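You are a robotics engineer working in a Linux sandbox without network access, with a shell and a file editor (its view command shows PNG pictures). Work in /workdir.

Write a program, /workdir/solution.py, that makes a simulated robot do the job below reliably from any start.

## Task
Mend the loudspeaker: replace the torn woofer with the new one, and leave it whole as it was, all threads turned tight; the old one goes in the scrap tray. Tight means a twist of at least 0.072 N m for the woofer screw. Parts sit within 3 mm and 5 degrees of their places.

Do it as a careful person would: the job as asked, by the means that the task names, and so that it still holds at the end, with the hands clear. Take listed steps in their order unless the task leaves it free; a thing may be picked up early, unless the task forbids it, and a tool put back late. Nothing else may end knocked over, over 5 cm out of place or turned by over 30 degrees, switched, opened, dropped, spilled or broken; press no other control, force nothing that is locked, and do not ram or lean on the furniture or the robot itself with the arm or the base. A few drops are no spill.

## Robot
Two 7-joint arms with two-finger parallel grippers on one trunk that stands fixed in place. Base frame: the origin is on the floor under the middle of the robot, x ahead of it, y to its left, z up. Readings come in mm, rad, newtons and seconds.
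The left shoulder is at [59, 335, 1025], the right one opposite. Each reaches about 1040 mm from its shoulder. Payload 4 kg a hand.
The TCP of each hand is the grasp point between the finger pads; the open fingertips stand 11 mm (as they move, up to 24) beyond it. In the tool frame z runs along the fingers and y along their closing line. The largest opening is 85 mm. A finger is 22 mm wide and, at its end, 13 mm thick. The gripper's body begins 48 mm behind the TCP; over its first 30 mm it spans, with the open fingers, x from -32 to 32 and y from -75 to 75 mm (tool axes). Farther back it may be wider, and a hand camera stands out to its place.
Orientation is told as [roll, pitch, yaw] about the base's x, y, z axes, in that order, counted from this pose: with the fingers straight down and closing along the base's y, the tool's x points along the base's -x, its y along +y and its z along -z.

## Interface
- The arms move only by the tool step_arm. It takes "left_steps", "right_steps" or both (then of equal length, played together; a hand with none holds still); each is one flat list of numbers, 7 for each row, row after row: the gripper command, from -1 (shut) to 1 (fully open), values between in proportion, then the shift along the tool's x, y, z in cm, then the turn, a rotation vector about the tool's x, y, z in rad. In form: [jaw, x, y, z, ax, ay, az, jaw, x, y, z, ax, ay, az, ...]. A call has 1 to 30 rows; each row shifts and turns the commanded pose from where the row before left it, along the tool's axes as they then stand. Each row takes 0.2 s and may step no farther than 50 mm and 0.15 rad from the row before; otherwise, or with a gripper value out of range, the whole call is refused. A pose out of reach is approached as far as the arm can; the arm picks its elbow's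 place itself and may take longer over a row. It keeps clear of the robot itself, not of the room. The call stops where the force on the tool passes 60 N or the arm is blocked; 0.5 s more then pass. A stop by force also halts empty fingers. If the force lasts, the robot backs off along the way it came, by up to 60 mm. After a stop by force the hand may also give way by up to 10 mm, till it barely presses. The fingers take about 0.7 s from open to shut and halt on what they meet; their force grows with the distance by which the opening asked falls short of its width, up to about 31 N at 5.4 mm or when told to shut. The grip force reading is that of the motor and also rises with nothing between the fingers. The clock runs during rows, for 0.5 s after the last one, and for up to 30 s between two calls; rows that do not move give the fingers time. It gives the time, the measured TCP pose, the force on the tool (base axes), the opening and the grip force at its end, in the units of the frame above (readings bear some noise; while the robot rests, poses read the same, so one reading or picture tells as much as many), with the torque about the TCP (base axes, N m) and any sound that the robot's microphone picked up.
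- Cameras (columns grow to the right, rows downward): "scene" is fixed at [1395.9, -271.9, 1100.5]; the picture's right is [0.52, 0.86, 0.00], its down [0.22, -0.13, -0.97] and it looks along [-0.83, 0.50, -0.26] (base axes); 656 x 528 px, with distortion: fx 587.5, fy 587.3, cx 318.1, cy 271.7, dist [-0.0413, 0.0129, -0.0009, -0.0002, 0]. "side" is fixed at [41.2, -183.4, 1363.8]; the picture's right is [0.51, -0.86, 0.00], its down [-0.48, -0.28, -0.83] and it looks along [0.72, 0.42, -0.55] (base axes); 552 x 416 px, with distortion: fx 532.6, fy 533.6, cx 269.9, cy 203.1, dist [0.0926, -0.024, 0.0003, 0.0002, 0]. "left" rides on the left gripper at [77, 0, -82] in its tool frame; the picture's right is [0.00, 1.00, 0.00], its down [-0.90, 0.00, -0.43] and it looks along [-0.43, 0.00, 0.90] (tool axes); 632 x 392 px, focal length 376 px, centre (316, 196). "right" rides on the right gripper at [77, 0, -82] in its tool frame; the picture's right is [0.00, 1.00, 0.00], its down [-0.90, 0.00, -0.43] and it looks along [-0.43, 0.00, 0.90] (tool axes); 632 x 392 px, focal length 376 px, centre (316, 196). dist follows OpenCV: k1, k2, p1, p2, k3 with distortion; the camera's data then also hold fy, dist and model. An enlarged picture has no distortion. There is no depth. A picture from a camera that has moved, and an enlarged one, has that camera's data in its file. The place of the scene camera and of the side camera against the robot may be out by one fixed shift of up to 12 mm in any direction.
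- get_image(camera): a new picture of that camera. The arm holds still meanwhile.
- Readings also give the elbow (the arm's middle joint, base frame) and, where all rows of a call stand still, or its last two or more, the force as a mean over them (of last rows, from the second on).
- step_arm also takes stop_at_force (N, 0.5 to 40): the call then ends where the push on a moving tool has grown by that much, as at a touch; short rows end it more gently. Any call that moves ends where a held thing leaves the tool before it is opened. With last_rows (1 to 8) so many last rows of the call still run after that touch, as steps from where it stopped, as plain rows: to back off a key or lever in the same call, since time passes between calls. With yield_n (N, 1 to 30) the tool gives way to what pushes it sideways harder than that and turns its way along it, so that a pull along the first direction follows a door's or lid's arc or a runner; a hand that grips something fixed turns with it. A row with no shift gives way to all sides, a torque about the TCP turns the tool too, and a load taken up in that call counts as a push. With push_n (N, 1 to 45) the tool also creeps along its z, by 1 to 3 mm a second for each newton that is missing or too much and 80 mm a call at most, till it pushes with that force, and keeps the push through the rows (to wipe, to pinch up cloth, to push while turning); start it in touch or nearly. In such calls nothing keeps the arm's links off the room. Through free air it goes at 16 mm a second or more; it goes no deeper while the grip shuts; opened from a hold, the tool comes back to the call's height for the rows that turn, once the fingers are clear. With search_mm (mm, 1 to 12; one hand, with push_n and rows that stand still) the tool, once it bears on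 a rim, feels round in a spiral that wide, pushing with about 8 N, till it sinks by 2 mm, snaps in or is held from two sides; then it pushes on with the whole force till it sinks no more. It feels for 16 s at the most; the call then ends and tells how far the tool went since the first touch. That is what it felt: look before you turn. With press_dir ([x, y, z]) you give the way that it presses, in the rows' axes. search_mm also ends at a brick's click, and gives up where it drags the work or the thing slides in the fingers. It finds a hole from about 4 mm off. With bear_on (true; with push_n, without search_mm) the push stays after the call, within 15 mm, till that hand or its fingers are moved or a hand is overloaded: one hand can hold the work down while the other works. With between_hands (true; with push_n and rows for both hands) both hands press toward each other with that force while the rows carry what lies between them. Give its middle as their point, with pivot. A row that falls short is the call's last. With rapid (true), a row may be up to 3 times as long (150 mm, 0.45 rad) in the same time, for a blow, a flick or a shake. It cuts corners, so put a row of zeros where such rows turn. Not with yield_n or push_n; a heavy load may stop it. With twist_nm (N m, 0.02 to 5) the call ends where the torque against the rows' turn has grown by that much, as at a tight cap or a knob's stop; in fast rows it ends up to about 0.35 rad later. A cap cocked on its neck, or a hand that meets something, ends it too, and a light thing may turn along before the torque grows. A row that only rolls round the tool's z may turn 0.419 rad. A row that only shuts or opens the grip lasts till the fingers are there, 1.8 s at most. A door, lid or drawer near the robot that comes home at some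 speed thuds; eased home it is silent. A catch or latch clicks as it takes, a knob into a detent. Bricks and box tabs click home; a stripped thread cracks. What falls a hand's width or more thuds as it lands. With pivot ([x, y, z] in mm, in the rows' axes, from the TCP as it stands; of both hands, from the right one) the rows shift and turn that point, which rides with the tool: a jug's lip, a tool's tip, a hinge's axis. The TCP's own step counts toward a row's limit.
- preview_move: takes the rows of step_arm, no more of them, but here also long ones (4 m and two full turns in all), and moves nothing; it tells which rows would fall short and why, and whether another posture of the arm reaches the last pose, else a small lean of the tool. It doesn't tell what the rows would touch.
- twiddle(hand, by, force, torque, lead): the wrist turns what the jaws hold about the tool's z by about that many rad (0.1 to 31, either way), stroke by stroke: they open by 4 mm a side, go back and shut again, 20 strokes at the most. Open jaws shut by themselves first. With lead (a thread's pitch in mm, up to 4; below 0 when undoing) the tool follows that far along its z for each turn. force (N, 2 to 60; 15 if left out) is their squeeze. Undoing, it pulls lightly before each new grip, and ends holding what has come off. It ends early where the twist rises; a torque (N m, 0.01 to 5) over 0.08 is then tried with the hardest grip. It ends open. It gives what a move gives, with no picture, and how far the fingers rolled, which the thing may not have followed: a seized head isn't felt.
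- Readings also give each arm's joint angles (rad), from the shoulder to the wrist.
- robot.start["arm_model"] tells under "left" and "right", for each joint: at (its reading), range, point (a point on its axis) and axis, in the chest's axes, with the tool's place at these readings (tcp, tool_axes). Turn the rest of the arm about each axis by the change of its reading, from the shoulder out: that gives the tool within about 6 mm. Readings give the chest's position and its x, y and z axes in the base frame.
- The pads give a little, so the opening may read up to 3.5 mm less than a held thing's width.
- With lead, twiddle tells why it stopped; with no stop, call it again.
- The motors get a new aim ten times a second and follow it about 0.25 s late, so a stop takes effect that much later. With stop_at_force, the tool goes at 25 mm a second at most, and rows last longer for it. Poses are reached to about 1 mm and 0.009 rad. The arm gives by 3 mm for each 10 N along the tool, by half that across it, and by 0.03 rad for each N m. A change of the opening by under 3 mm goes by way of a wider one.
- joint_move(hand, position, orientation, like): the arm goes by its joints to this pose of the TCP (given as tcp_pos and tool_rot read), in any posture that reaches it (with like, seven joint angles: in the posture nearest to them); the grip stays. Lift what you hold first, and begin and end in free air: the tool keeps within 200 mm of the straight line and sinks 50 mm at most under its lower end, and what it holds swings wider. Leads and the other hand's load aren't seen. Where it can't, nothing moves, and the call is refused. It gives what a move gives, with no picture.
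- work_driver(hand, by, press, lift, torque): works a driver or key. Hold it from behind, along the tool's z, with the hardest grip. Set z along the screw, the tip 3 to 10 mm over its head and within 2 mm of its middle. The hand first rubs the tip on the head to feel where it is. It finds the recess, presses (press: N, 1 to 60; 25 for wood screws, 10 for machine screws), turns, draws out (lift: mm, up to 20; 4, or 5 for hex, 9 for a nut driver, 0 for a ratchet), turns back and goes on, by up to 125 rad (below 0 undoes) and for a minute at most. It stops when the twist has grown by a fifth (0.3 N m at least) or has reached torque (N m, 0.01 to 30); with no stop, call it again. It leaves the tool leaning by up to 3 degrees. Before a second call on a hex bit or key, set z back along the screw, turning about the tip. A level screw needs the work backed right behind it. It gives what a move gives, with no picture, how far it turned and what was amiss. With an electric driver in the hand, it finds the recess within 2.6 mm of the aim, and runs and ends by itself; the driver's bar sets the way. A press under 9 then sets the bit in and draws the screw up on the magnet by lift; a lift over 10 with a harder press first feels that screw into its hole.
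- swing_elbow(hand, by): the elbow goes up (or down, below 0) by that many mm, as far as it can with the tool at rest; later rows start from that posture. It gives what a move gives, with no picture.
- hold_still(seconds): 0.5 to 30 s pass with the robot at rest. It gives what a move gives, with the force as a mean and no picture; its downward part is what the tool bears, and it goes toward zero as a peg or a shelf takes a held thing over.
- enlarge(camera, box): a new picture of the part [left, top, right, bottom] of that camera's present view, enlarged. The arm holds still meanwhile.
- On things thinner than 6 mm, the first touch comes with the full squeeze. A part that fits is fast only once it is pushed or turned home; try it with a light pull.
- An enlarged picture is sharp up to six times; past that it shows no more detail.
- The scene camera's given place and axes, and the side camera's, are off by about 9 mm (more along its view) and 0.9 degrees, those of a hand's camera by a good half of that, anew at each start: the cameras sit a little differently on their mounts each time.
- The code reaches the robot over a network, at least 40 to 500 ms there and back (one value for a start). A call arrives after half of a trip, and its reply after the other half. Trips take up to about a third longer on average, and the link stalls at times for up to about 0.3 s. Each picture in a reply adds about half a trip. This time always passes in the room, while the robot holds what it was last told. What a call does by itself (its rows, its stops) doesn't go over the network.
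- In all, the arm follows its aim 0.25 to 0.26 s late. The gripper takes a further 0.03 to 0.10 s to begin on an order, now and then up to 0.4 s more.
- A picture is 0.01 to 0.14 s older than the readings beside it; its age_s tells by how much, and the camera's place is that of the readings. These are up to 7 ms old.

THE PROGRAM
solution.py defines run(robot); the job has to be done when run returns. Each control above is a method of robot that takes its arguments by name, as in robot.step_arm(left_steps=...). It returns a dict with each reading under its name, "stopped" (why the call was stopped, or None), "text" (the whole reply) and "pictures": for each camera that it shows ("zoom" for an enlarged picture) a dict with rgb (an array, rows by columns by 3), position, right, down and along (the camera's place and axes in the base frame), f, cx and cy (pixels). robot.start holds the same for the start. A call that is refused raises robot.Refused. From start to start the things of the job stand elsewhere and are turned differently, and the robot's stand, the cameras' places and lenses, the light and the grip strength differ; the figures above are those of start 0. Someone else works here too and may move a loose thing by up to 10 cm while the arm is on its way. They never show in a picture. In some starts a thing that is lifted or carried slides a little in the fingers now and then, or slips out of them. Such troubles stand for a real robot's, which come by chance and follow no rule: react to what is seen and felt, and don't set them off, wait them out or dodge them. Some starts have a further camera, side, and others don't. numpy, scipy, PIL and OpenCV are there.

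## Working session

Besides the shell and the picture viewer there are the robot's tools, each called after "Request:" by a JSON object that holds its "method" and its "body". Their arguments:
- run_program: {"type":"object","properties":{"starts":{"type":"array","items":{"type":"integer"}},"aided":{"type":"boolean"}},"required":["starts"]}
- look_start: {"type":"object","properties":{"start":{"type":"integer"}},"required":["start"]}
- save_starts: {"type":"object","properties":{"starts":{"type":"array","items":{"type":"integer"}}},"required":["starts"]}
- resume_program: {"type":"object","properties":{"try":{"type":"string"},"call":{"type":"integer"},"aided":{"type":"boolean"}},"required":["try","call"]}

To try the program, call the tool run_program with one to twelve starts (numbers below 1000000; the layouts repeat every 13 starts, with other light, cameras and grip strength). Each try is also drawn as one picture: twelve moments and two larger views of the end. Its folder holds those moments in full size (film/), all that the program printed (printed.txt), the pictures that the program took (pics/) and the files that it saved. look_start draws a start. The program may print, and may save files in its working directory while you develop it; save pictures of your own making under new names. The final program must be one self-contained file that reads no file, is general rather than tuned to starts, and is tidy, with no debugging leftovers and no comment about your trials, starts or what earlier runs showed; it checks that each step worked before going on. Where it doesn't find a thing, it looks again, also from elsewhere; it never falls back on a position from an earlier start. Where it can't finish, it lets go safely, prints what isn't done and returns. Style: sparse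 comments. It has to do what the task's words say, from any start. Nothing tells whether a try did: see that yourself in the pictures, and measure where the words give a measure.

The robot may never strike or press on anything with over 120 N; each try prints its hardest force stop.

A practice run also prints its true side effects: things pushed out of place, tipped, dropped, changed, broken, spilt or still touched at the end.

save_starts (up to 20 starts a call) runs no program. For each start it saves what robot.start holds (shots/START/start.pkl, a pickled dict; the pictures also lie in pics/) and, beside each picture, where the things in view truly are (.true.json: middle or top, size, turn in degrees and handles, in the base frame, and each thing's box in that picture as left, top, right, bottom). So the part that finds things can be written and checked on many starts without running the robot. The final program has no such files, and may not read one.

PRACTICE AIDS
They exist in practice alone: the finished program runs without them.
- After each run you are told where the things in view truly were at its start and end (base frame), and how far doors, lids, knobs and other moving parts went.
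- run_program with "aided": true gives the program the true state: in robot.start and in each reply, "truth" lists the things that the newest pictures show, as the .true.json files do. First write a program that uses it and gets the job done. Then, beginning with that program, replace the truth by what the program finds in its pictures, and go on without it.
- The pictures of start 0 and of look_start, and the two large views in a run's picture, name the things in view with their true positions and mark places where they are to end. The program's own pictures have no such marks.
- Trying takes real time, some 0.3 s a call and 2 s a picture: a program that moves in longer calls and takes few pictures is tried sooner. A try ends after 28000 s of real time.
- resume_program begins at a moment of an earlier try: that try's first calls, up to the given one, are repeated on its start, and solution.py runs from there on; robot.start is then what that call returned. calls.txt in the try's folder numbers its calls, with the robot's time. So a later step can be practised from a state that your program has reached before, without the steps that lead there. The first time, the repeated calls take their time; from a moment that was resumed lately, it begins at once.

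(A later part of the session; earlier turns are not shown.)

```bash
cd /workdir; sed -n 1,440p src/d_job.py
```

```text
class Job:
    LOOKOUTS = [(0, 0), (0, -150), (-110, -40), (130, -20), (0, 130), (130, -170), (-110, -190)]
    CALIBRATION = [(15, 0, 0, 280, 316, 90), (15, 15, 0, 175, 316, 120), (15, -20, 0, 200, 500, 70),
                   (60, 0, 20, 280, 110, 90), (100, 15, 0, 190, 130, 100), (100, -20, 0, 280, 316, 230),
                   (150, 0, -20, 270, 530, 110), (190, 10, 0, 165, 316, 60), (190, -20, 0, 260, 200, 170)]
    HEAD_IN_HAND = np.array([4.5, 0.0, 17.5])
    HAND_REST = np.array([430.0, 200.0, 1150.0]), attitude(0.3)
    HELPER_REST = np.array([350.0, -430.0, 1150.0]), attitude(-1.0)

    def __init__(self, robot):
        self.robot = robot
        self.hand, self.helper = Arm(robot, 'left', 1), Arm(robot, 'right', -1)
        self.mount, self.table = Mount(), 740.0
        self.cabinet = self.dock = self.tray = self.tip = self.driver_axes = None
        self.green_side, self.was_inward, self.scrapped = 1, None, False
        self.heads = {corner: (*corner, LOOSE_HEAD) for corner in CORNERS}
        self.leftmost = self.hand.aim[0][1] + 70

    # Looking

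    def picture(self):
        return View(self.robot.get_image(camera='left')['pictures']['left'], self.mount)

    def enlarged(self, point, reach):
        (position, R), mount, lens = self.hand.pose(), self.mount, self.robot.start['pictures']['left']
        v = (CAMERA_AXES.T @ (R.T @ (point - position) - mount.seat) - mount.shift) @ rot(mount.turn)
        size = np.array(lens['rgb'].shape[1::-1])
        half = np.clip(reach * lens['f'] / v[2], 33, size.min() / 2)
        column, row = np.clip([lens['cx'], lens['cy']] + lens['f'] * v[:2] / v[2], half, size - half)
        box = [int(column - half), int(row - half), int(column + half), int(row + half)]
        return View(self.robot.enlarge(camera='left', box=box)['pictures']['zoom'], self.mount)

    @staticmethod
    def viewpoint(point, R, distance, column=316, row=120):
        """The hand's pose from which point shows at that pixel."""
        ray = CAMERA_AXES @ [(column - 316) / 376, (row - 196) / 376, 1]
        return point - R @ (CAMERA_AT + distance * ray / np.linalg.norm(ray)), R

    def travel(self, pose, point=FINGERTIPS, clear=255, slack=15):
        """Go to a pose with point at least that high above the table on the way."""
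        hand, z, (position, R) = self.hand, self.table + clear, pose
        over = position + max(0.0, z - (position + R @ point)[2]) * UP
        hand.go(hand.above(point, z), hand.reachable(over, R, point), hand.reachable(position, R, point), slack=slack)

    def overhead(self, point, lean=15, turn=0.0):
        """An attitude with the camera on the far side, from where it looks nearly straight down."""
        toward = radial(point) + turn
        return attitude(toward + np.pi, lean * DEG, toward)

    def scan(self, name, near, height, find):
        """Look from one place after another round near, till find gives the thing's place."""
        for dx, dy in self.LOOKOUTS:
            middle = np.array([near[0] + dx, min(near[1] + dy, self.leftmost), self.table + height])
            far = apart(middle, SHOULDER)
            if far > 730 and height < CABINET_HEIGHT:
                pose = self.viewpoint(middle, self.overhead(middle, 28), 350)
            else:
                R = attitude(radial(middle) + 0.5, max(-15, (far - 520) / 10) * DEG)
                pose = self.viewpoint(middle, R, 480 - 0.75 * height, row=150)
            self.travel(pose, slack=200)
            place = find(self.picture(), middle)
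            if place:
                return place
        raise Trouble(f'{name} is nowhere to be seen')

    def scan_for(self, name, near, height, outline, yaws, grain, enough):
        def find(view, middle):
            place = view.search(outline, middle, 330 - 0.6 * height, yaws, grain)
            return place if place.support > enough else None

        return self.scan(name, near, height, find)

    def spot(self, view, outline, place, enough, yaws, grain=2.0):
        """The place in view of a thing last seen at place, which may have been moved since; else None."""
        there = view.settle(outline, place, (4, 1.5, 1))
        return best_of([there, there.support < 0.6 and view.search(outline, place.origin, 130, yaws, grain)], enough)

    def find_cabinet(self, outline=CABINET, overhead=False):
        yaws = np.arange(0, 360, 6) * DEG
        for attempt in range(4):
            if self.cabinet is None or attempt > 1 and not self.hand.holding:
                self.cabinet = self.scan_for('the loudspeaker', (620, 70), CABINET_HEIGHT, outline, yaws, 3, 0.5)
            middle = self.cabinet.at(0, 40)
            if self.hand.holding == 'driver':
                R = self.upright(radial(middle) + 0.4 + 0.1 * attempt)
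                position, R = self.viewpoint(middle, R, 340, 505, 100)
                position[2] = max(position[2], middle[2] + 45 - (R @ self.tip)[2])
                self.travel((position, R), self.tip, CABINET_HEIGHT + 45, slack=60)
            else:
                R = self.overhead(middle) if overhead else attitude(radial(middle) + 0.5, 14 * DEG)
                self.travel(self.viewpoint(middle, R, 250 + 40 * attempt), clear=CABINET_HEIGHT + 70, slack=60)
            view = self.picture()
            found = self.spot(view, outline, self.cabinet, 0.4, yaws)
            if found:
                moved, self.cabinet = apart(found.origin, self.cabinet.origin), found
                if moved < 25:
                    return view
        raise Trouble('the loudspeaker cannot be made out')

    def cabinet_stayed(self, view):
        """Follow the cabinet's small shifts in a view that shows only a part of it."""
        old, new = self.cabinet, view.settle(BOX, self.cabinet, (4, 1.5, 1))
        if new.support < 0.07 or apart(new.origin, old.origin) > 3:
            return False
        share = min(0.5, new.support)
        self.cabinet = Place(old.origin + share * (new.origin - old.origin), old.yaw + share * (new.yaw - old.yaw))
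        return True

    def find_driver(self):
        """The driver stands in its block and shows a white cross on its red top."""
        def find(view, middle):
            rgb, points = view.from_above(middle, 260, 1.0)
            red = np.nan_to_num(rgb[..., 0] - 1.7 * rgb[..., 1] - 10) > 0
            ring = np.float32([[9 < np.hypot(x, y) < 13 for x in range(-13, 14)] for y in range(-13, 14)])
            pale = np.nan_to_num(rgb[..., 1])
            score = cv2.blur(pale, (5, 5)) - cv2.filter2D(pale, -1, ring / ring.sum())
            score *= cv2.filter2D(np.float32(red), -1, ring / ring.sum()) > 0.9
            if score.max() < 30:
                return None
            best = points.reshape(-1, 3)[score.argmax()]
            place = self.enlarged(best, 35).search(CROSS, best, 8, np.arange(0, 90, 15) * DEG, 0.5)
            return place if place.support > 0.7 else None

        place = self.scan('the electric driver', (370, 190), BLOCK_HEIGHT - HOLE_DEPTH + DRIVER_LENGTH, find)
        self.dock = Place(level(place.origin, self.table + BLOCK_HEIGHT), wrap(place.yaw, np.pi / 2))
        return place.origin

    def calibrate(self):
        """Find the camera's true seat and the table's height from several views of the cross on the driver."""
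        for _ in range(3):
            self.mount = Mount()
            cross, sights, levers, gaps = self.find_driver(), [], [], []
            for yaw, tilt, roll, distance, column, row in self.CALIBRATION:
                R = rot((radial(cross) + 0.35 + yaw * DEG) * UP) @ rot(-tilt * DEG * Y) @ rot(roll * DEG * X) @ FLIP
                self.hand.go(self.viewpoint(cross, R, distance, column, row), slack=60)
                view = self.enlarged(cross, 35)
                levers.append(np.c_[view.tool_axes, -X, -Y])
                gaps.append(view.eye - self.hand.pose()[0])
                place = view.search(CROSS, cross, 25, np.arange(0, 90, 15) * DEG, 0.5)
                if place.support > 0.7:
                    sights.append((view, (view.pixel(place.origin) - view.centre) / view.f))

            def misses(n):
                seen = [((n[6:] - v.eye) @ v.axes - n[:3]) @ rot(n[3:6]) for v, _ in sights]
                errors = [p[:2] - slope * p[2] for p, (_, slope) in zip(seen, sights)]
                return np.concatenate(errors + [n[:3] / 40, n[3:6] / 0.08])

            result = least_squares(misses, [0, 0, 0, 0, 0, 0, *cross], x_scale='jac')
            if len(sights) >= 8 and abs(result.fun[:-6]).max() < 0.7:
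                told = least_squares(lambda n: np.ravel(levers @ n - gaps), [*CAMERA_AT, 0, 0], loss='soft_l1',
                                     f_scale=0.2).x
                self.mount = Mount(told[:3], level(told[3:], 0), result.x[:3], result.x[3:6])
                cross = result.x[6:] + self.mount.bias
                self.table = cross[2] - DRIVER_LENGTH + HOLE_DEPTH - BLOCK_HEIGHT
                self.dock = Place(level(cross, self.table + BLOCK_HEIGHT), self.dock.yaw)
                return
        raise Trouble("the hand's camera could not be calibrated")

    # Moving

    def get_ready(self):
        """Both arms go to rest with their elbows up, the right one first."""
        for arm, (position, R) in (self.helper, self.HELPER_REST), (self.hand, self.HAND_REST):
            arm.go(arm.above(ZERO, 1130))
            like = [-arm.sense * radial(position, arm.shoulder), 0.3, 0, 1.3, 0, 1.5, 2.4]
            arm.reading = self.robot.joint_move(hand=arm.side, position=position.tolist(), like=like,
                                                orientation=rotvec(R @ FLIP).tolist())
            arm.aim = arm.pose()

    def room(self, position, R):
        """How far the hand in that pose keeps from the things on the table and from the arm's limits."""
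        balls = position + HAND_BALLS[:, :3] @ R.T
        boxes = [(self.cabinet, (0, 40, 0), (75, 115)), (self.dock, (42, 0, 0), (95, 35)),
                 (self.dock, (0, 0, 156), (22, 26)), (self.dock, (84, 0, 126), (15, 15))]
        roll = self.hand.yaw_and_swing(position, R)[0] - radial(position)
        gaps = [self.hand.spare_reach(position, R), 100 * (roll - 0.2)]
        for place, top, half in boxes:
            offsets = (balls - place.origin) @ place.R - top
            outside = np.maximum(0, np.c_[abs(offsets[:, :2]) - half, offsets[:, 2]])
            gaps += list(np.linalg.norm(outside, axis=1) - HAND_BALLS[:, 3])
        return min(gaps)

    def roomiest(self, attitudes, *targets):
        """The first attitude that leaves room with the fingertips at those targets, else the one that leaves most."""
        return max(attitudes, key=lambda R: min(12, *(self.room(target - R @ FINGERTIPS, R) for target in targets)))

    def feed(self, point, goal, R, height, slack, force, tries):
        """Lower a held thing's point from that height to goal, trying a little aside wherever it stops short."""
        hand = self.hand
        for offset in around(0.8, tries):
            hand.put(point, goal - offset + height * UP, R, 0.4)
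            hand.feel(-(height + 1) * UP, force, 1.2)
            if hand.at(point)[2] < goal[2] + slack:
                return True
            hand.go(hand.above(point, goal[2] + height), step=4)
        return False

    # The driver

    def upright(self, yaw):
        """The hand's attitude at that yaw that holds the driver straight up."""
        return rot((yaw + np.pi) * UP) @ self.driver_axes.T

    def measure_driver(self, view):
        tip, R = view.in_room(self.tip, self.driver_axes)
        grip = tip + DRIVER_GRIP * R[:, 2]
        guesses = [(slide, tilt) for slide in (0, -8, 8, -16, 16, -24, -32) for tilt in (0, -7, 7, -14, 14, -22, 22)]
        for slide, tilt in sorted(guesses, key=lambda guess: np.hypot(*guess)):
            Q = R @ rot(tilt * DEG * Y)
            tip, Q, support = view.settle_free(PANEL, grip + (slide - DRIVER_GRIP) * Q[:, 2], Q, (4, 1.5, 0.7), 0.02)
            if support > 0.85:
                self.tip, self.driver_axes = view.in_hand(tip, Q)
                return
        self.hand.play()  # a fresh reading tells whether it has slipped out
        raise Trouble('the driver is not in the hand as it should be')

    def take_driver(self):
        """Grip the driver and raise it, its shaft still in the block."""
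        hand = self.hand
        for attempt in range(4):
            if attempt > 1:
                self.find_driver()
            R = attitude(self.dock.yaw + np.pi, 24 * DEG)
            tip = self.dock.at(z=-HOLE_DEPTH)
            hand.set_jaw(70)
            self.travel((tip + (DRIVER_LENGTH + 27) * UP, R))
            tip, axes, support = self.picture().settle_free(DRIVER, tip, self.dock.R, (6, 2, 0.7), 0.02)
            if support < 0.7:
                continue
            grip = tip + DRIVER_GRIP * axes[:, 2]
            self.dock = Place(level(tip + HOLE_DEPTH * axes[:, 2], self.dock.origin[2]), bearing(axes[:, 0]))
            R = attitude(self.dock.yaw + np.pi, 24 * DEG)
            hand.go((grip + 46 * UP, R))
            if hand.feel(-44 * UP, 5, 5):
                continue
            hand.put(ZERO, grip, R, 0.7, 3)
            if not 38 < hand.grip(0, 5) < 47:
                hand.grip(70)
                continue
            hand.holding = 'driver'
            position, R = hand.pose()
            self.tip, self.driver_axes = R.T @ (tip - position), R.T @ axes
            hand.rise(HOLE_DEPTH - 25, 12)
            return
        raise Trouble('the driver could not be taken')

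    def turn_in_dock(self, yaw):
        self.measure_driver(self.picture())
        now = wrap(bearing(self.hand.aim[1] @ -self.driver_axes[:, 0]) - np.pi / 2) + np.pi / 2
        turns = [self.upright(angle) for angle in np.linspace(now, yaw, 2 + int(abs(yaw - now) / 0.12))]
        self.hand.go(*[(self.dock.at(z=-25) - R @ self.tip, R) for R in turns])

    def draw_driver(self):
        hand = self.hand
        hand.go(hand.above(self.tip, self.dock.origin[2] + 30), step=12)
        hand.go((self.dock.at(30, -90, 30) - hand.aim[1] @ self.tip, None), step=25)

    def dock_driver(self):
        """Bring the driver's shaft into its hole."""
        hand = self.hand
        for attempt, reach in enumerate((10, 30, 110, 30)):
            R = self.upright(self.dock.yaw + np.pi)
            position, R = self.viewpoint(self.dock.origin, R, 310 + 30 * (attempt % 3), 150, 50)
            position[2] = max(position[2], self.dock.origin[2] + 40 - (R @ self.tip)[2])
            self.travel((position, R), self.tip, CABINET_HEIGHT + 35)
            self.measure_driver(self.picture())
            hole = self.enlarged(self.dock.origin, 30 + reach).search(BLOCK_HOLE, self.dock.origin, reach, [0], 0.5)
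            if hole.support < 0.6:
                continue
            self.dock = Place(hole.origin, self.dock.yaw)
            R = self.upright(self.dock.yaw + np.pi)
            hand.go((hole.at(z=35) - R @ self.tip, R))
            self.measure_driver(self.picture())
            hand.put(self.tip, hole.at(z=3), self.upright(self.dock.yaw + np.pi), 0.6)
            if hand.feel(-28 * UP, 3, 2):
                hand.press(7, rest=2, search_mm=3)
            if hand.at(self.tip)[2] < hole.origin[2] - 20:
                hand.go(hand.above(self.tip, hole.origin[2] - 25), step=12)
                return
        raise Trouble('the driver could not be put back')

    def leave_driver(self):
        hand = self.hand
        self.turn_in_dock(self.dock.yaw + np.pi)
        hand.feel((28 - HOLE_DEPTH) * UP, 4, 4)
        hand.feel(-8 * UP, 3, 1.5)
        hand.release(68, 70)

    def green_shows(self):
        view = self.picture()
        self.measure_driver(view)
        tip, R = view.in_room(self.tip, self.driver_axes)
        for side in (1, -1):
            spots = np.array([[[0, side * y, BAR_HEIGHT + z] for y in range(24, 33)] for z in range(-6, 7, 2)])
            red, green, blue = np.nan_to_num(view.sample(view.pixel(tip + spots @ R.T))).transpose(2, 0, 1)
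            if np.mean(green > 1.3 * np.maximum(red, blue) + 5) > 0.2:
                self.green_side = side
                return True
        return False

    def set_way(self, inward):
        """The driver turns screws in while the green end of its bar is pushed in; the right hand pushes the bar."""
        hand, helper, push, R = self.hand, self.helper, heading(105 * DEG), attitude(-75 * DEG, 80 * DEG, 105 * DEG)
        for attempt in range(4):
            if self.green_shows() != inward:
                return
            side = self.green_side * (1 if inward or attempt % 2 else -1)
            self.turn_in_dock((15 if side > 0 else 195) * DEG)
            self.measure_driver(self.picture())
            bar = hand.at(self.tip + (BAR_HEIGHT - 5) * self.driver_axes[:, 2])
            outside = bar - 110 * push - R @ FINGERTIPS
            helper.set_jaw(0)
            helper.go((outside + 90 * UP, R), (outside, R))
            helper.put(FINGERTIPS, bar - 42 * push, R, 1.0, 2)
            helper.feel((17 + attempt) * push, 5, 1.5)
            helper.go((outside, R), (outside + 90 * UP, R), self.HELPER_REST)
        raise Trouble("the driver's bar could not be set")

    def seat_bit(self, corner, lowest, highest):
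        """Set the bit into the screw whose head stands between those heights."""
        hand = self.hand
        for attempt in range(3):
            if np.linalg.norm(self.tip) > DRIVER_GRIP + 15:
                self.dock_driver()
                self.leave_driver()
                self.take_driver()
                self.draw_driver()
            if attempt:
                self.measure_driver(self.find_cabinet())
            head = self.cabinet.at(*corner, highest)
            yaw = radial(head) + 0.5
            R = self.upright(yaw)
            self.travel((head + 14 * UP - R @ self.tip, R), self.tip, CABINET_HEIGHT + 35)
            for offset in around(1.0, 3):
                view = self.picture()
                self.measure_driver(view)
                if not self.cabinet_stayed(view):
                    break
                hand.put(self.tip, self.cabinet.at(*corner, highest + 4) + offset, self.upright(yaw), 0.8, 3)
                hand.press(3, rest=7)
                if self.bit_sits(corner, lowest, highest):
                    return
                hand.go(hand.above(self.tip, head[2] + 14), step=10)
        raise Trouble('the bit did not go into a screw')

    def bit_sits(self, corner, lowest, highest, within=2.6):
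        tip = self.cabinet.local(self.hand.at(self.tip))
        return apart(tip, corner) < within and lowest - 4.8 < tip[2] < highest - 1.2

    def draw_bit(self, unwind=0.0):
        hand = self.hand
        position, R = hand.aim[0], rot(unwind * UP) @ hand.aim[1]
        hand.go((position, R), (position, R), hand.reachable(position + 30 * UP, R, self.tip), step=7.5)

    def undo(self, corner):
        hand = self.hand
        for attempt in range(3):
            self.seat_bit(corner, TIGHT_HEAD, LOOSE_HEAD if attempt else TIGHT_HEAD)
            for rows in (20, 6, 6, 6):
                before = hand.at(self.tip)[2]
                hand.press(13, rest=rows)
                if hand.at(self.tip)[2] - before < 0.4:
                    break
            undone = self.bit_sits(corner, LOOSE_HEAD, LOOSE_HEAD + 2, 4.5)
            self.draw_bit()
            if undone:
                return
        raise Trouble('a screw did not come undone')

    def tighten(self, corner):
        """Run the screw down till the twist rises, then prove the twist once more: by hand, else by the motor."""
        hand = self.hand
        for attempt in range(4):
            self.seat_bit(corner, TIGHT_HEAD if attempt else LOOSE_HEAD, LOOSE_HEAD)
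            if self.bit_sits(corner, LOOSE_HEAD, LOOSE_HEAD):
                hand.press(12, rest=8)
            hand.twist(self.tip, -0.147, 0.005, 10, PROOF_TWIST)
            tight = self.bit_sits(corner, TIGHT_HEAD, TIGHT_HEAD, 4.5) and (
                hand.twist(self.tip, -0.29, 0.03, 4, PROOF_TWIST)
                or hand.twist(self.tip, -0.058, 0.004, 10, PROOF_TWIST))
            self.draw_bit(0.05)
            if tight:
                return
        raise Trouble('a screw did not come tight')

    # The screws

    def screw_attitude(self, head):
        """Beside the tweeter on the near side, the camera is swung away from the tool block."""
        x, y, _ = self.cabinet.local(head)
        return attitude(radial(head) + (1.2 if x < 0 and y > 60 else 0.5), 17 * DEG)

    def see_heads(self, near, reach=6):
        """The tops of upright screws within reach of that place, clearest first: bright rims round darker recesses."""
        view = self.enlarged(near, 14 + reach)
        rgb, points = view.from_above(near, reach + 4, 0.15)
        blue = cv2.GaussianBlur(np.nan_to_num(rgb[..., 2]), (0, 0), 1.5)
        radius = 0.15 * np.hypot(*np.mgrid[-24:25, -24:25])
        rim = cv2.erode(blue, np.uint8(abs(radius - 3.25) < 0.15))
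        recess, shine = (cv2.filter2D(blue, -1, part / part.sum()) for part in (radius < 2.3, abs(radius - 3.25) < 0.4))
        steel = shine > 0.42 * np.percentile(view.rgb[..., 2], 90)
        score = (rim - recess) / (rim + recess + 20) * steel * (np.linalg.norm(points - near, axis=2) < reach)
        peaks = (score > 0.01) & (score == cv2.dilate(score, np.ones((31, 31))))
        places = [view.settle(SCREW_HEAD, Place(point, 0), (0.3, 0.2)) for point in points[peaks]]
        merits = score[peaks] + [0.3 * place.support for place in places]
        return [places[k].origin for k in np.argsort(-merits) if merits[k] > 0.26]

    def screw_lifts(self):
        """Light pulls on the held screw, for as long as it rises; tells whether it came free."""
        start = self.hand.pose()[0][2]
        return not self.hand.feel(8 * UP, 6, 0.8) or self.hand.pose()[0][2] > start + 1 and self.screw_lifts()

    def pick_screw(self, spot):
        """Take the upright screw whose top is near that spot of the cabinet; gives its tip in the hand's axes."""
        hand = self.hand
        for attempt in range(10):
            hand.set_jaw(24)
            self.find_cabinet()
            head = self.cabinet.at(*spot)
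            R = self.screw_attitude(head)
            self.travel((head + 14 * UP - R @ self.HEAD_IN_HAND, R), clear=CABINET_HEIGHT + 45)
            heads = self.see_heads(head, min(6 + 3 * attempt, 15))
            if not heads:
                if attempt > 1:
                    break
                continue
            head = heads[0]
            hand.put(self.HEAD_IN_HAND, head + 10 * UP, R, 1.5, 2)
            if hand.feel(-8 * UP, 3, 3):
                continue
            hand.put(self.HEAD_IN_HAND, head, R, 0.7)
            if 7.5 < hand.grip(0) < 10.5:
                hand.holding = 'screw'
                position, R = hand.pose()
                tip = R.T @ (head - SCREW_LENGTH * UP - position) * [1, 0, 1]
                with suppress(Slipped):
                    free = self.screw_lifts()
                    if not free:
                        hand.play(hand.turned(tip, 0.9, 0.08))
                    if free or self.screw_lifts():
```

```bash
cd /workdir; sed -n 440,866p src/d_job.py
```

```text
                    if free or self.screw_lifts():
                        hand.go(hand.above(tip, self.cabinet.origin[2] + 22), step=15)
                        return tip
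            self.release_screw()
        raise Slipped('a screw could not be picked up')

    def screw_lean(self, grip):
        """How the screw held at grip leans, as a turn from upright; none if that is slight or unclear."""
        view = self.enlarged(grip, 20)
        facing = rot(bearing(view.eye - grip) * UP)
        fits = [view.settle_free(SCREW, grip + shift - SCREW_GRIP * R[:, 2], R, (0.9, 0.5, 0.25), 0.3)
                for R in (facing @ rot(tilt * DEG * Y) for tilt in (0, -11, 11)) for shift in around(1.5, 13)]
        _, R, support = max(fits, key=lambda fit: fit[2] - 0.5 * np.hypot(*fit[1][:2, 2]))
        lean = np.cross(UP, R[:, 2])
        return lean * (support > 0.6 and np.linalg.norm(lean) > 4 * DEG)

    def carry_screw(self, tip, spot):
        """Bring the screw over that spot of the cabinet; gives its tip, the spot's place and the hand's attitude."""
        goal = self.cabinet.at(*spot)
        R = self.screw_attitude(goal)
        self.travel((level(goal, self.cabinet.origin[2] + 10) - R @ tip, R), tip, CABINET_HEIGHT + 22)
        lean = rot(self.screw_lean(self.hand.at(tip) + SCREW_GRIP * UP))
        return tip + SCREW_GRIP * R.T @ (UP - lean @ UP), goal, lean.T @ R

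    def release_screw(self):
        self.hand.release(24, 14, 7)

    def stand_screw(self, tip, corner):
        """Stand the held screw of that corner beside the tweeter."""
        hand = self.hand
        tip, spot, R = self.carry_screw(tip, PARKING[corner])
        hand.put(tip, spot + 5 * UP, R, 1.5, 2)
        if not hand.feel(-11 * UP, 1.5, 0.7):
            raise Trouble('a screw could not be set down')
        self.release_screw()
        heads = self.see_heads(spot + SCREW_LENGTH * UP)
        if not heads:
            raise Slipped('the screw did not stay upright')
        self.heads[corner] = self.cabinet.local(heads[0])

    def park_screw(self, corner):
        try:
            self.stand_screw(self.pick_screw(self.heads[corner]), corner)
        except Slipped:
            self.recover_screw(corner)

    def insert_screw(self, corner):
        for attempt in range(6):
            try:
                held = self.pick_screw(self.heads[corner])
                tip, goal, R = self.carry_screw(held, (*corner, LOOSE_HEAD - SCREW_LENGTH))
                if not self.feed(tip, goal, R, 9, 1.5, 1.5 + 0.6 * attempt, 13):
                    self.stand_screw(held, corner)
                    continue
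            except Slipped:
                self.recover_screw(corner)
                continue
            self.release_screw()
            self.heads[corner] = (*corner, LOOSE_HEAD + 3)
            if any(apart(head, goal) < 1.8 for head in self.see_heads(goal + SCREW_LENGTH * UP)):
                return
        raise Trouble('a screw does not sit in its hole')

    # A fallen screw

    def see_thread(self, near, reach):
        """What looks most like a lying screw within reach of that place: its thread's middle, x toward its tip."""
        view = self.enlarged(near, reach + 5)
        rgb, points = view.from_above(near, reach + 8, 0.2)
        ripple, inner, places = rgb.mean(2), np.s_[40:-40, 40:-40], []
        ripple = np.nan_to_num(ripple - cv2.blur(ripple, (5, 5)))
        ripple /= cv2.GaussianBlur(abs(ripple), (0, 0), 2) + 0.1
        for yaw in np.arange(0, 180, 10) * DEG:
            phase = 2 * np.pi / PITCH * points @ heading(yaw)
            power = np.hypot(*(cv2.GaussianBlur(ripple * wave(phase), (0, 0), 5) for wave in (np.sin, np.cos)))
            step = np.int32(np.round(17 * heading(yaw)[1::-1]))
            score = np.min([np.roll(power, k * step, (0, 1)) for k in (-1, 0, 1)], 0)
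            score = cv2.GaussianBlur(score, (0, 0), 4)[inner]
            places.append(Place(points[inner].reshape(-1, 3)[score.argmax()], yaw, score.max()))
        thread = best_of(places)

        def facets(end):
            patch = np.array([[thread.at(end * x, y / 4) for y in range(-20, 21)] for x in (6.7, 7.7, 8.7)])
            return np.nansum(abs(np.diff(view.sample(view.pixel(patch)).mean(2))))

        return Place(thread.origin, thread.yaw + np.pi * (facets(1) > facets(-1)), thread.support)

    def grip_lying_screw(self, point, target, R):
        """Bring that point of the fingers down to the surface at target and shut them on the screw's head."""
        hand = self.hand
        hand.set_jaw(18)
        self.travel((target + 24 * UP - R @ point, R), point, CABINET_HEIGHT + 70)
        hand.put(point, target + 18 * UP, R, 0.6)
        hand.feel(-22 * UP, 1.5, 0.8)
        if hand.at(point)[2] > target[2] + 6 or not 7.5 < hand.grip(0) < 10.5:
            hand.release(18, 20, 7)
            raise Slipped('a fallen screw could not be gripped')
        hand.holding = 'screw'

    def take_lying_screw(self, thread):
        """Lay the screw on a free corner and grip its head there aslant, as if it stood; gives its tip in the hand."""
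        hand, goal = self.hand, Place(self.cabinet.at(-58, -58), self.cabinet.yaw + 45 * DEG)
        yaw = goal.yaw + np.pi / 2 + wrap(thread.yaw - goal.yaw - np.pi / 2, np.pi)
        self.grip_lying_screw(FINGERTIPS, thread.at(z=-5), attitude(yaw))
        R = attitude(yaw + goal.yaw - thread.yaw)
        self.travel((goal.at(z=12) - R @ FINGERTIPS, R), clear=CABINET_HEIGHT + 30)
        hand.put(FINGERTIPS, goal.at(z=5), R, 1.0, 2)
        hand.feel(-9 * UP, 1.5, 0.8)
        hand.release(18, 20, 7)
        self.grip_lying_screw(FINGER_CORNER, goal.at(-6.5), attitude(goal.yaw + np.pi, 61 * DEG, goal.yaw))
        position, R = hand.pose()
        hand.rise(70)
        return R.T @ (goal.at(6, 0, 2) - position) * [1, 0, 1]

    def take_leaning_screw(self, corner):
        """Fingers that shut over its hole one way, and then across, set a screw that leans in it upright."""
        hand, pad, head = self.hand, np.array([0.0, 0.0, 18.0]), self.cabinet.at(*corner, LOOSE_HEAD + 1)
        for turn, lean in (135, -17), (45, 17):
            R = attitude(radial(head) + turn * DEG, lean * DEG)
            hand.release(34, 14, 7)
            self.travel((head + 14 * UP - R @ pad, R), clear=CABINET_HEIGHT + 45)
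            hand.put(pad, head + 14 * UP, R, 1.5, 2)
            if hand.feel(-12 * UP, 3, 3):
                raise Slipped('something is in the way over a screw hole')
            hand.put(pad, head, R, 0.7)
            for width in (22, 15, 0):
                hand.grip(width)
            if hand.read('width') < 4:
                raise Slipped('no screw leans in the hole')
        hand.holding = 'screw'
        position, R = hand.pose()
        if not self.screw_lifts():
            self.release_screw()
            raise Slipped('a leaning screw did not come free')
        return R.T @ (head - (SCREW_LENGTH - 2) * UP - position) * [1, 0, 1]

    def take_stray_screw(self, corner):
        """Search the cabinet's top for a screw that lies or stands astray; gives its tip in the hand's axes."""
        last = self.hand.at(FINGERTIPS)
        self.find_cabinet(overhead=True)
        others = [self.cabinet.at(*spot) for key, spot in self.heads.items() if key != corner]
        tiles = [self.cabinet.at(x, y, 5) for x in range(-57, 58, 38) for y in range(-55, 136, 38)]
        for tile in sorted(tiles, key=lambda tile: apart(tile, last)):
            self.travel(self.viewpoint(tile, self.overhead(tile), 200), clear=CABINET_HEIGHT + 45, slack=60)
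            thread = self.see_thread(self.see_thread(tile, 21).origin, 6)
            if thread.support > 0.2 and min(apart(thread.origin, other) for other in others) > 7:
                return self.take_lying_screw(thread)
            for head in self.see_heads(tile + 10 * UP, 28):
                if min(apart(head, other) for other in others) > 8:
                    spot = self.cabinet.local(head)[:2]
                    return self.pick_screw((*spot, LOOSE_HEAD if apart(spot, corner) < 6 else SCREW_LENGTH))
        return self.take_leaning_screw(corner)

    def recover_screw(self, corner):
        for _ in range(6):
            with suppress(Slipped):
                return self.stand_screw(self.take_stray_screw(corner), corner)
        raise Trouble('a fallen screw could not be found and stood up again')

    # The woofers

    def woofer_stands(self, view, place):
        """A standing woofer shows its blue cone, at the height that fits what is under it."""
        x, y, z = self.cabinet.local(place.origin)
        ground = 0 if abs(x) < 75 and abs(y - 40) < 115 else -CABINET_HEIGHT
        height = FLANGE if np.hypot(x, y) < 8 else ground + WOOFER_HEIGHT
        red, _, blue = view.sample(view.pixel(place.origin + 0.8 * CONE[None, :, :3])).T
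        return abs(z - height) < 5 and np.mean(blue > 1.15 * red) > 0.4

    def find_woofer(self, near):
        """Find a stray woofer on the table or on the loudspeaker, and tip it upright if it lies on its side."""
        def wanted(place):
            if self.scrapped:
                return apart(place.origin, self.tray.origin) > 110
            return self.cabinet.local(place.origin)[0] > -110

        def find(view, middle):
            def places(outline, heights, yaws):
                spots = [level(middle + offset, self.table + z) for offset in around(85, 13) for z in heights]
                return filter(wanted, (view.search(outline, spot, 62, yaws, 2.5) for spot in spots))

            heights = WOOFER_HEIGHT, CABINET_HEIGHT + FLANGE, CABINET_HEIGHT + WOOFER_HEIGHT
            standing = best_of((place for place in places(CONE, heights, [0]) if self.woofer_stands(view, place)), 0.4)
            return standing or best_of(places(LYING_WOOFER, [LYING_HEIGHT], np.arange(0, 360, 10) * DEG), 0.45)

        for _ in range(4):
            place = self.scan('the woofer', near, WOOFER_HEIGHT, find)
            if place.origin[2] > self.table + LYING_HEIGHT + 1:
                return place
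            self.tip_upright(place)
            near = place.at(-65)
        raise Trouble('the woofer could not be set upright')

    def tip_upright(self, lying):
        """Push the upper edge of the flange back over the magnet; the plug passes between the fingers."""
        hand, start, end = self.hand, lying.at(8, 0, 27), lying.at(-52, 0, 27)
        R = self.roomiest([attitude(lying.yaw + turn * DEG, lean * DEG, lying.yaw + toward * DEG)
                           for lean in (0, 15) for toward in range(0, 360, 90) for turn in (0, 180)], start, end)
        hand.set_jaw(34)
        self.travel((start + 40 * UP - R @ FINGERTIPS, R))
        if not hand.feel(-40 * UP, 3, 4):
            hand.feel(end - start, 8, 4)
        hand.rise(40)

    def lift_woofer(self, outline, place, attitude_for):
        """Take a woofer by its plug; gives its middle and axes in the hand's axes."""
        hand = self.hand
        for attempt in range(6):
            R = self.roomiest([rot(turn * DEG * UP) @ attitude_for(place) for turn in (0, 90, -90)], place.origin)
            hand.set_jaw(34)
            self.travel((place.at(z=36 + 60 * (attempt % 2)) - R @ FINGERTIPS, R))
            view = self.picture()
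            guesses = [Place(place.at(z=z), place.yaw) for z in (0, 3.5)]
            found = best_of(self.spot(view, outline, guess, 0.45, QUARTER_TURN) for guess in guesses)
            if not found:
                if attempt:
                    place = self.find_woofer(place.origin)
                continue
            moved, place = apart(found.origin, place.origin), found
            if moved > 6:
                continue
            hand.go((place.at(z=24) - R @ FINGERTIPS, R), step=15)
            if hand.feel(-20 * UP, 4, 4):
                continue
            hand.put(FINGERTIPS, place.at(z=2), R, 0.6, 3)
            if not 16 < hand.grip(0) < 23:
                hand.grip(34)
                continue
            hand.holding = 'woofer'
            position, R = hand.pose()
            held = R.T @ (place.origin - position), R.T @ place.R
            if hand.feel(12 * UP, 14, 3):
                raise Trouble('the woofer does not come free')
            hand.rise(50, 10)
            return held
        raise Trouble('the woofer could not be taken')

    def measure_woofer(self, view, held):
        origin, R, support = view.settle_free(WOOFER, *view.in_room(*held), (5, 1.5, 0.7), 0.05)
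        if support < 0.4:
            raise Slipped('the woofer is not in the hand as it should be')
        return view.in_hand(origin, R)

    def carry(self, point, target, R):
        z = self.table + CABINET_HEIGHT + SCREW_LENGTH + WOOFER_HEIGHT + 18
        self.hand.go(self.hand.above(point, z), (level(target, z) - R @ point, R), step=25)

    def set_down(self):
        """Lower whatever is held till it touches, and let go of it."""
        hand = self.hand
        if hand.holding:
            hand.feel((self.table - hand.at(FINGERTIPS)[2]) * UP, 3, 3)
        hand.release(min(85, hand.read('width') + 15), 20)

    def lay_in_tray(self, held):
        hand = self.hand
        for _ in range(3):
            middle = self.tray.origin
            goal = level(middle - 18 * heading(radial(middle)), self.table + TRAY_FLOOR + WOOFER_HEIGHT)
            R = self.overhead(goal, 28)
            self.carry(held[0], goal, R)
            hand.go((goal + 70 * UP - R @ held[0], R), step=25)
            found = self.spot(self.picture(), TRAY, self.tray, 0.25, QUARTER_TURN, 3)
            if found and apart(found.origin, middle) < 15:
                hand.feel(-62 * UP, 4, 5)
                hand.feel(-14 * UP, 3, 2)
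                hand.release(34, 45)
                return
            self.tray = found or self.tray
        raise Trouble('the scrap tray cannot be made out')

    def tray_is_filled(self):
        middle = self.tray.origin
        self.hand.set_jaw(85)
        self.travel(self.viewpoint(middle, self.overhead(middle, 28), 350), slack=200)
        view = self.picture()
        self.tray = self.spot(view, TRAY, self.tray, 0.25, QUARTER_TURN, 3) or self.tray
        red, _, blue = view.from_above(self.tray.origin, 62, 2)[0].T
        return np.mean(red < 1.45 * blue) > 0.1

    def bring_to_tray(self, old):
        """A woofer that falls on the way is taken up and laid down again, even out of the tray."""
        for _ in range(5):
            with suppress(Slipped):
                self.lay_in_tray(self.lift_woofer(CONE, old, lambda place: self.overhead(place.origin, 28)))
                if self.tray_is_filled():
                    return
            near = self.hand.at(FINGERTIPS)
            self.find_cabinet(BOX, overhead=True)
            old = self.find_woofer(near)
        raise Trouble('the torn woofer could not be brought to the tray')

    def scrap_old_woofer(self):
        near = self.cabinet.origin + [190, -20, 0]
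        self.tray = self.scan_for('the scrap tray', near, TRAY_HEIGHT, TRAY, QUARTER_TURN, 3, 0.45)
        self.find_cabinet(overhead=True)
        try:
            self.bring_to_tray(Place(self.cabinet.at(z=FLANGE), self.cabinet.yaw))
        except Trouble:
            if self.hand.holding or not self.tray_is_filled():
                raise
        self.scrapped = True

    def seat_woofer(self, held):
        hand, nominal = self.hand, self.overhead(self.cabinet.origin)

        def square(held):
            yaw = bearing(nominal @ held[1][:, 0])
            return rot((yaw + wrap(self.cabinet.yaw - yaw, np.pi / 2)) * UP) @ held[1].T

        for attempt in range(6):
            self.carry(held[0], self.cabinet.origin, square(held))
            view = self.picture()
            held = self.measure_woofer(view, held)
            found = self.spot(view, BOX, self.cabinet, 0.25, self.cabinet.yaw + np.arange(-30, 31, 5) * DEG)
            if not found or apart(found.origin, self.cabinet.origin) > 2:
                self.cabinet = found or self.cabinet
                continue
            goal, R = self.cabinet.at(z=FLANGE), square(held)
            hand.put(held[0], goal + (WOOFER_HEIGHT + 5) * UP, R, 1.0, 2)
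            if hand.feel((6 - WOOFER_HEIGHT) * UP, 3, 4):
                continue
            if self.feed(held[0], goal, R, 5, 0.6 + 0.15 * attempt, 2, 5):
                hand.put(held[0], goal + 0.3 * UP, R, 0.4, 8)
                hand.release(34, 45)
                return
        raise Slipped('the new woofer did not go into its seat')

    def fit_new_woofer(self):
        self.find_cabinet(OPEN_CABINET, overhead=True)
        near = self.cabinet.origin - [220, 50, 0]
        new = self.scan_for('the new woofer', near, WOOFER_HEIGHT, WOOFER, QUARTER_TURN, 2, 0.7)

        def attitude_for(place):
            return self.overhead(self.cabinet.origin, turn=wrap(place.yaw - self.cabinet.yaw, np.pi / 2))

        for attempt in range(4):
            with suppress(Slipped):
                self.seat_woofer(self.lift_woofer(WOOFER, new, attitude_for))
                view = self.find_cabinet(overhead=True)
                cone = view.settle(CONE, Place(self.cabinet.at(z=FLANGE), 0))
                centred = cone.support > 0.4 and apart(cone.origin, self.cabinet.origin) < 1.5 + 0.2 * attempt
                if centred and self.woofer_stands(view, cone):
                    return
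            near = self.hand.at(FINGERTIPS)
            self.set_down()
            self.find_cabinet(BOX, overhead=True)
            new = self.find_woofer(near)
        raise Trouble('the new woofer does not sit in its place')

    # The whole job

    def find_bearings(self):
        self.get_ready()
        self.calibrate()

    def drive_screws(self, inward, drive):
        """Work the four screws crosswise."""
        corners = list(CORNERS)
        for _ in range(3):
            with suppress(Slipped):
                self.find_cabinet()
                self.take_driver()
                if self.was_inward is None:
                    self.was_inward = not self.green_shows()
                self.set_way(inward)
                self.draw_driver()
                while corners:
                    drive(corners[0])
                    corners.pop(0)
                return
        raise Trouble('the driver keeps slipping out of the hand')

    def put_back_driver(self):
        """Leave the driver in its block, its bar set as it was."""
        for _ in range(3):
            with suppress(Slipped):
                if self.hand.holding:
                    self.dock_driver()
                else:
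                    self.take_driver()
                self.set_way(self.was_inward)
                self.leave_driver()
                return
        raise Trouble('the driver keeps slipping out of the hand')

    def undo_screws(self):
        self.drive_screws(False, self.undo)

    def take_out_screws(self):
        for corner in PARKING:
            self.park_screw(corner)

    def put_in_screws(self):
        for corner in reversed(PARKING):
            self.insert_screw(corner)

    def tighten_screws(self):
        self.drive_screws(True, self.tighten)

    def let_go(self):
        """Put down whatever is held and take both hands clear."""
        hand, helper = self.hand, self.helper
        with suppress(Exception):
            helper.go(helper.above(ZERO, 1000), self.HELPER_REST)
        with suppress(Exception):
            if hand.holding == 'driver':
                self.dock_driver()
                self.leave_driver()
        with suppress(Exception):
            self.set_down()
        with suppress(Exception):
            hand.go(hand.above(FINGERTIPS, self.table + 270), slack=200)


def run(robot):
    job = Job(robot)
    steps = [job.find_bearings, job.undo_screws, job.put_back_driver, job.take_out_screws, job.scrap_old_woofer,
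             job.fit_new_woofer, job.put_in_screws, job.tighten_screws, job.put_back_driver]
    try:
        while steps:
            steps[0]()
            steps.pop(0)
        print('done: the new woofer is in, its screws are tight and the torn one is in the scrap tray')
    except Exception as trouble:
        print(f'stopped: {trouble}. Not done:', ', '.join(step.__name__.replace('_', ' ') for step in steps))
    job.let_go()
```

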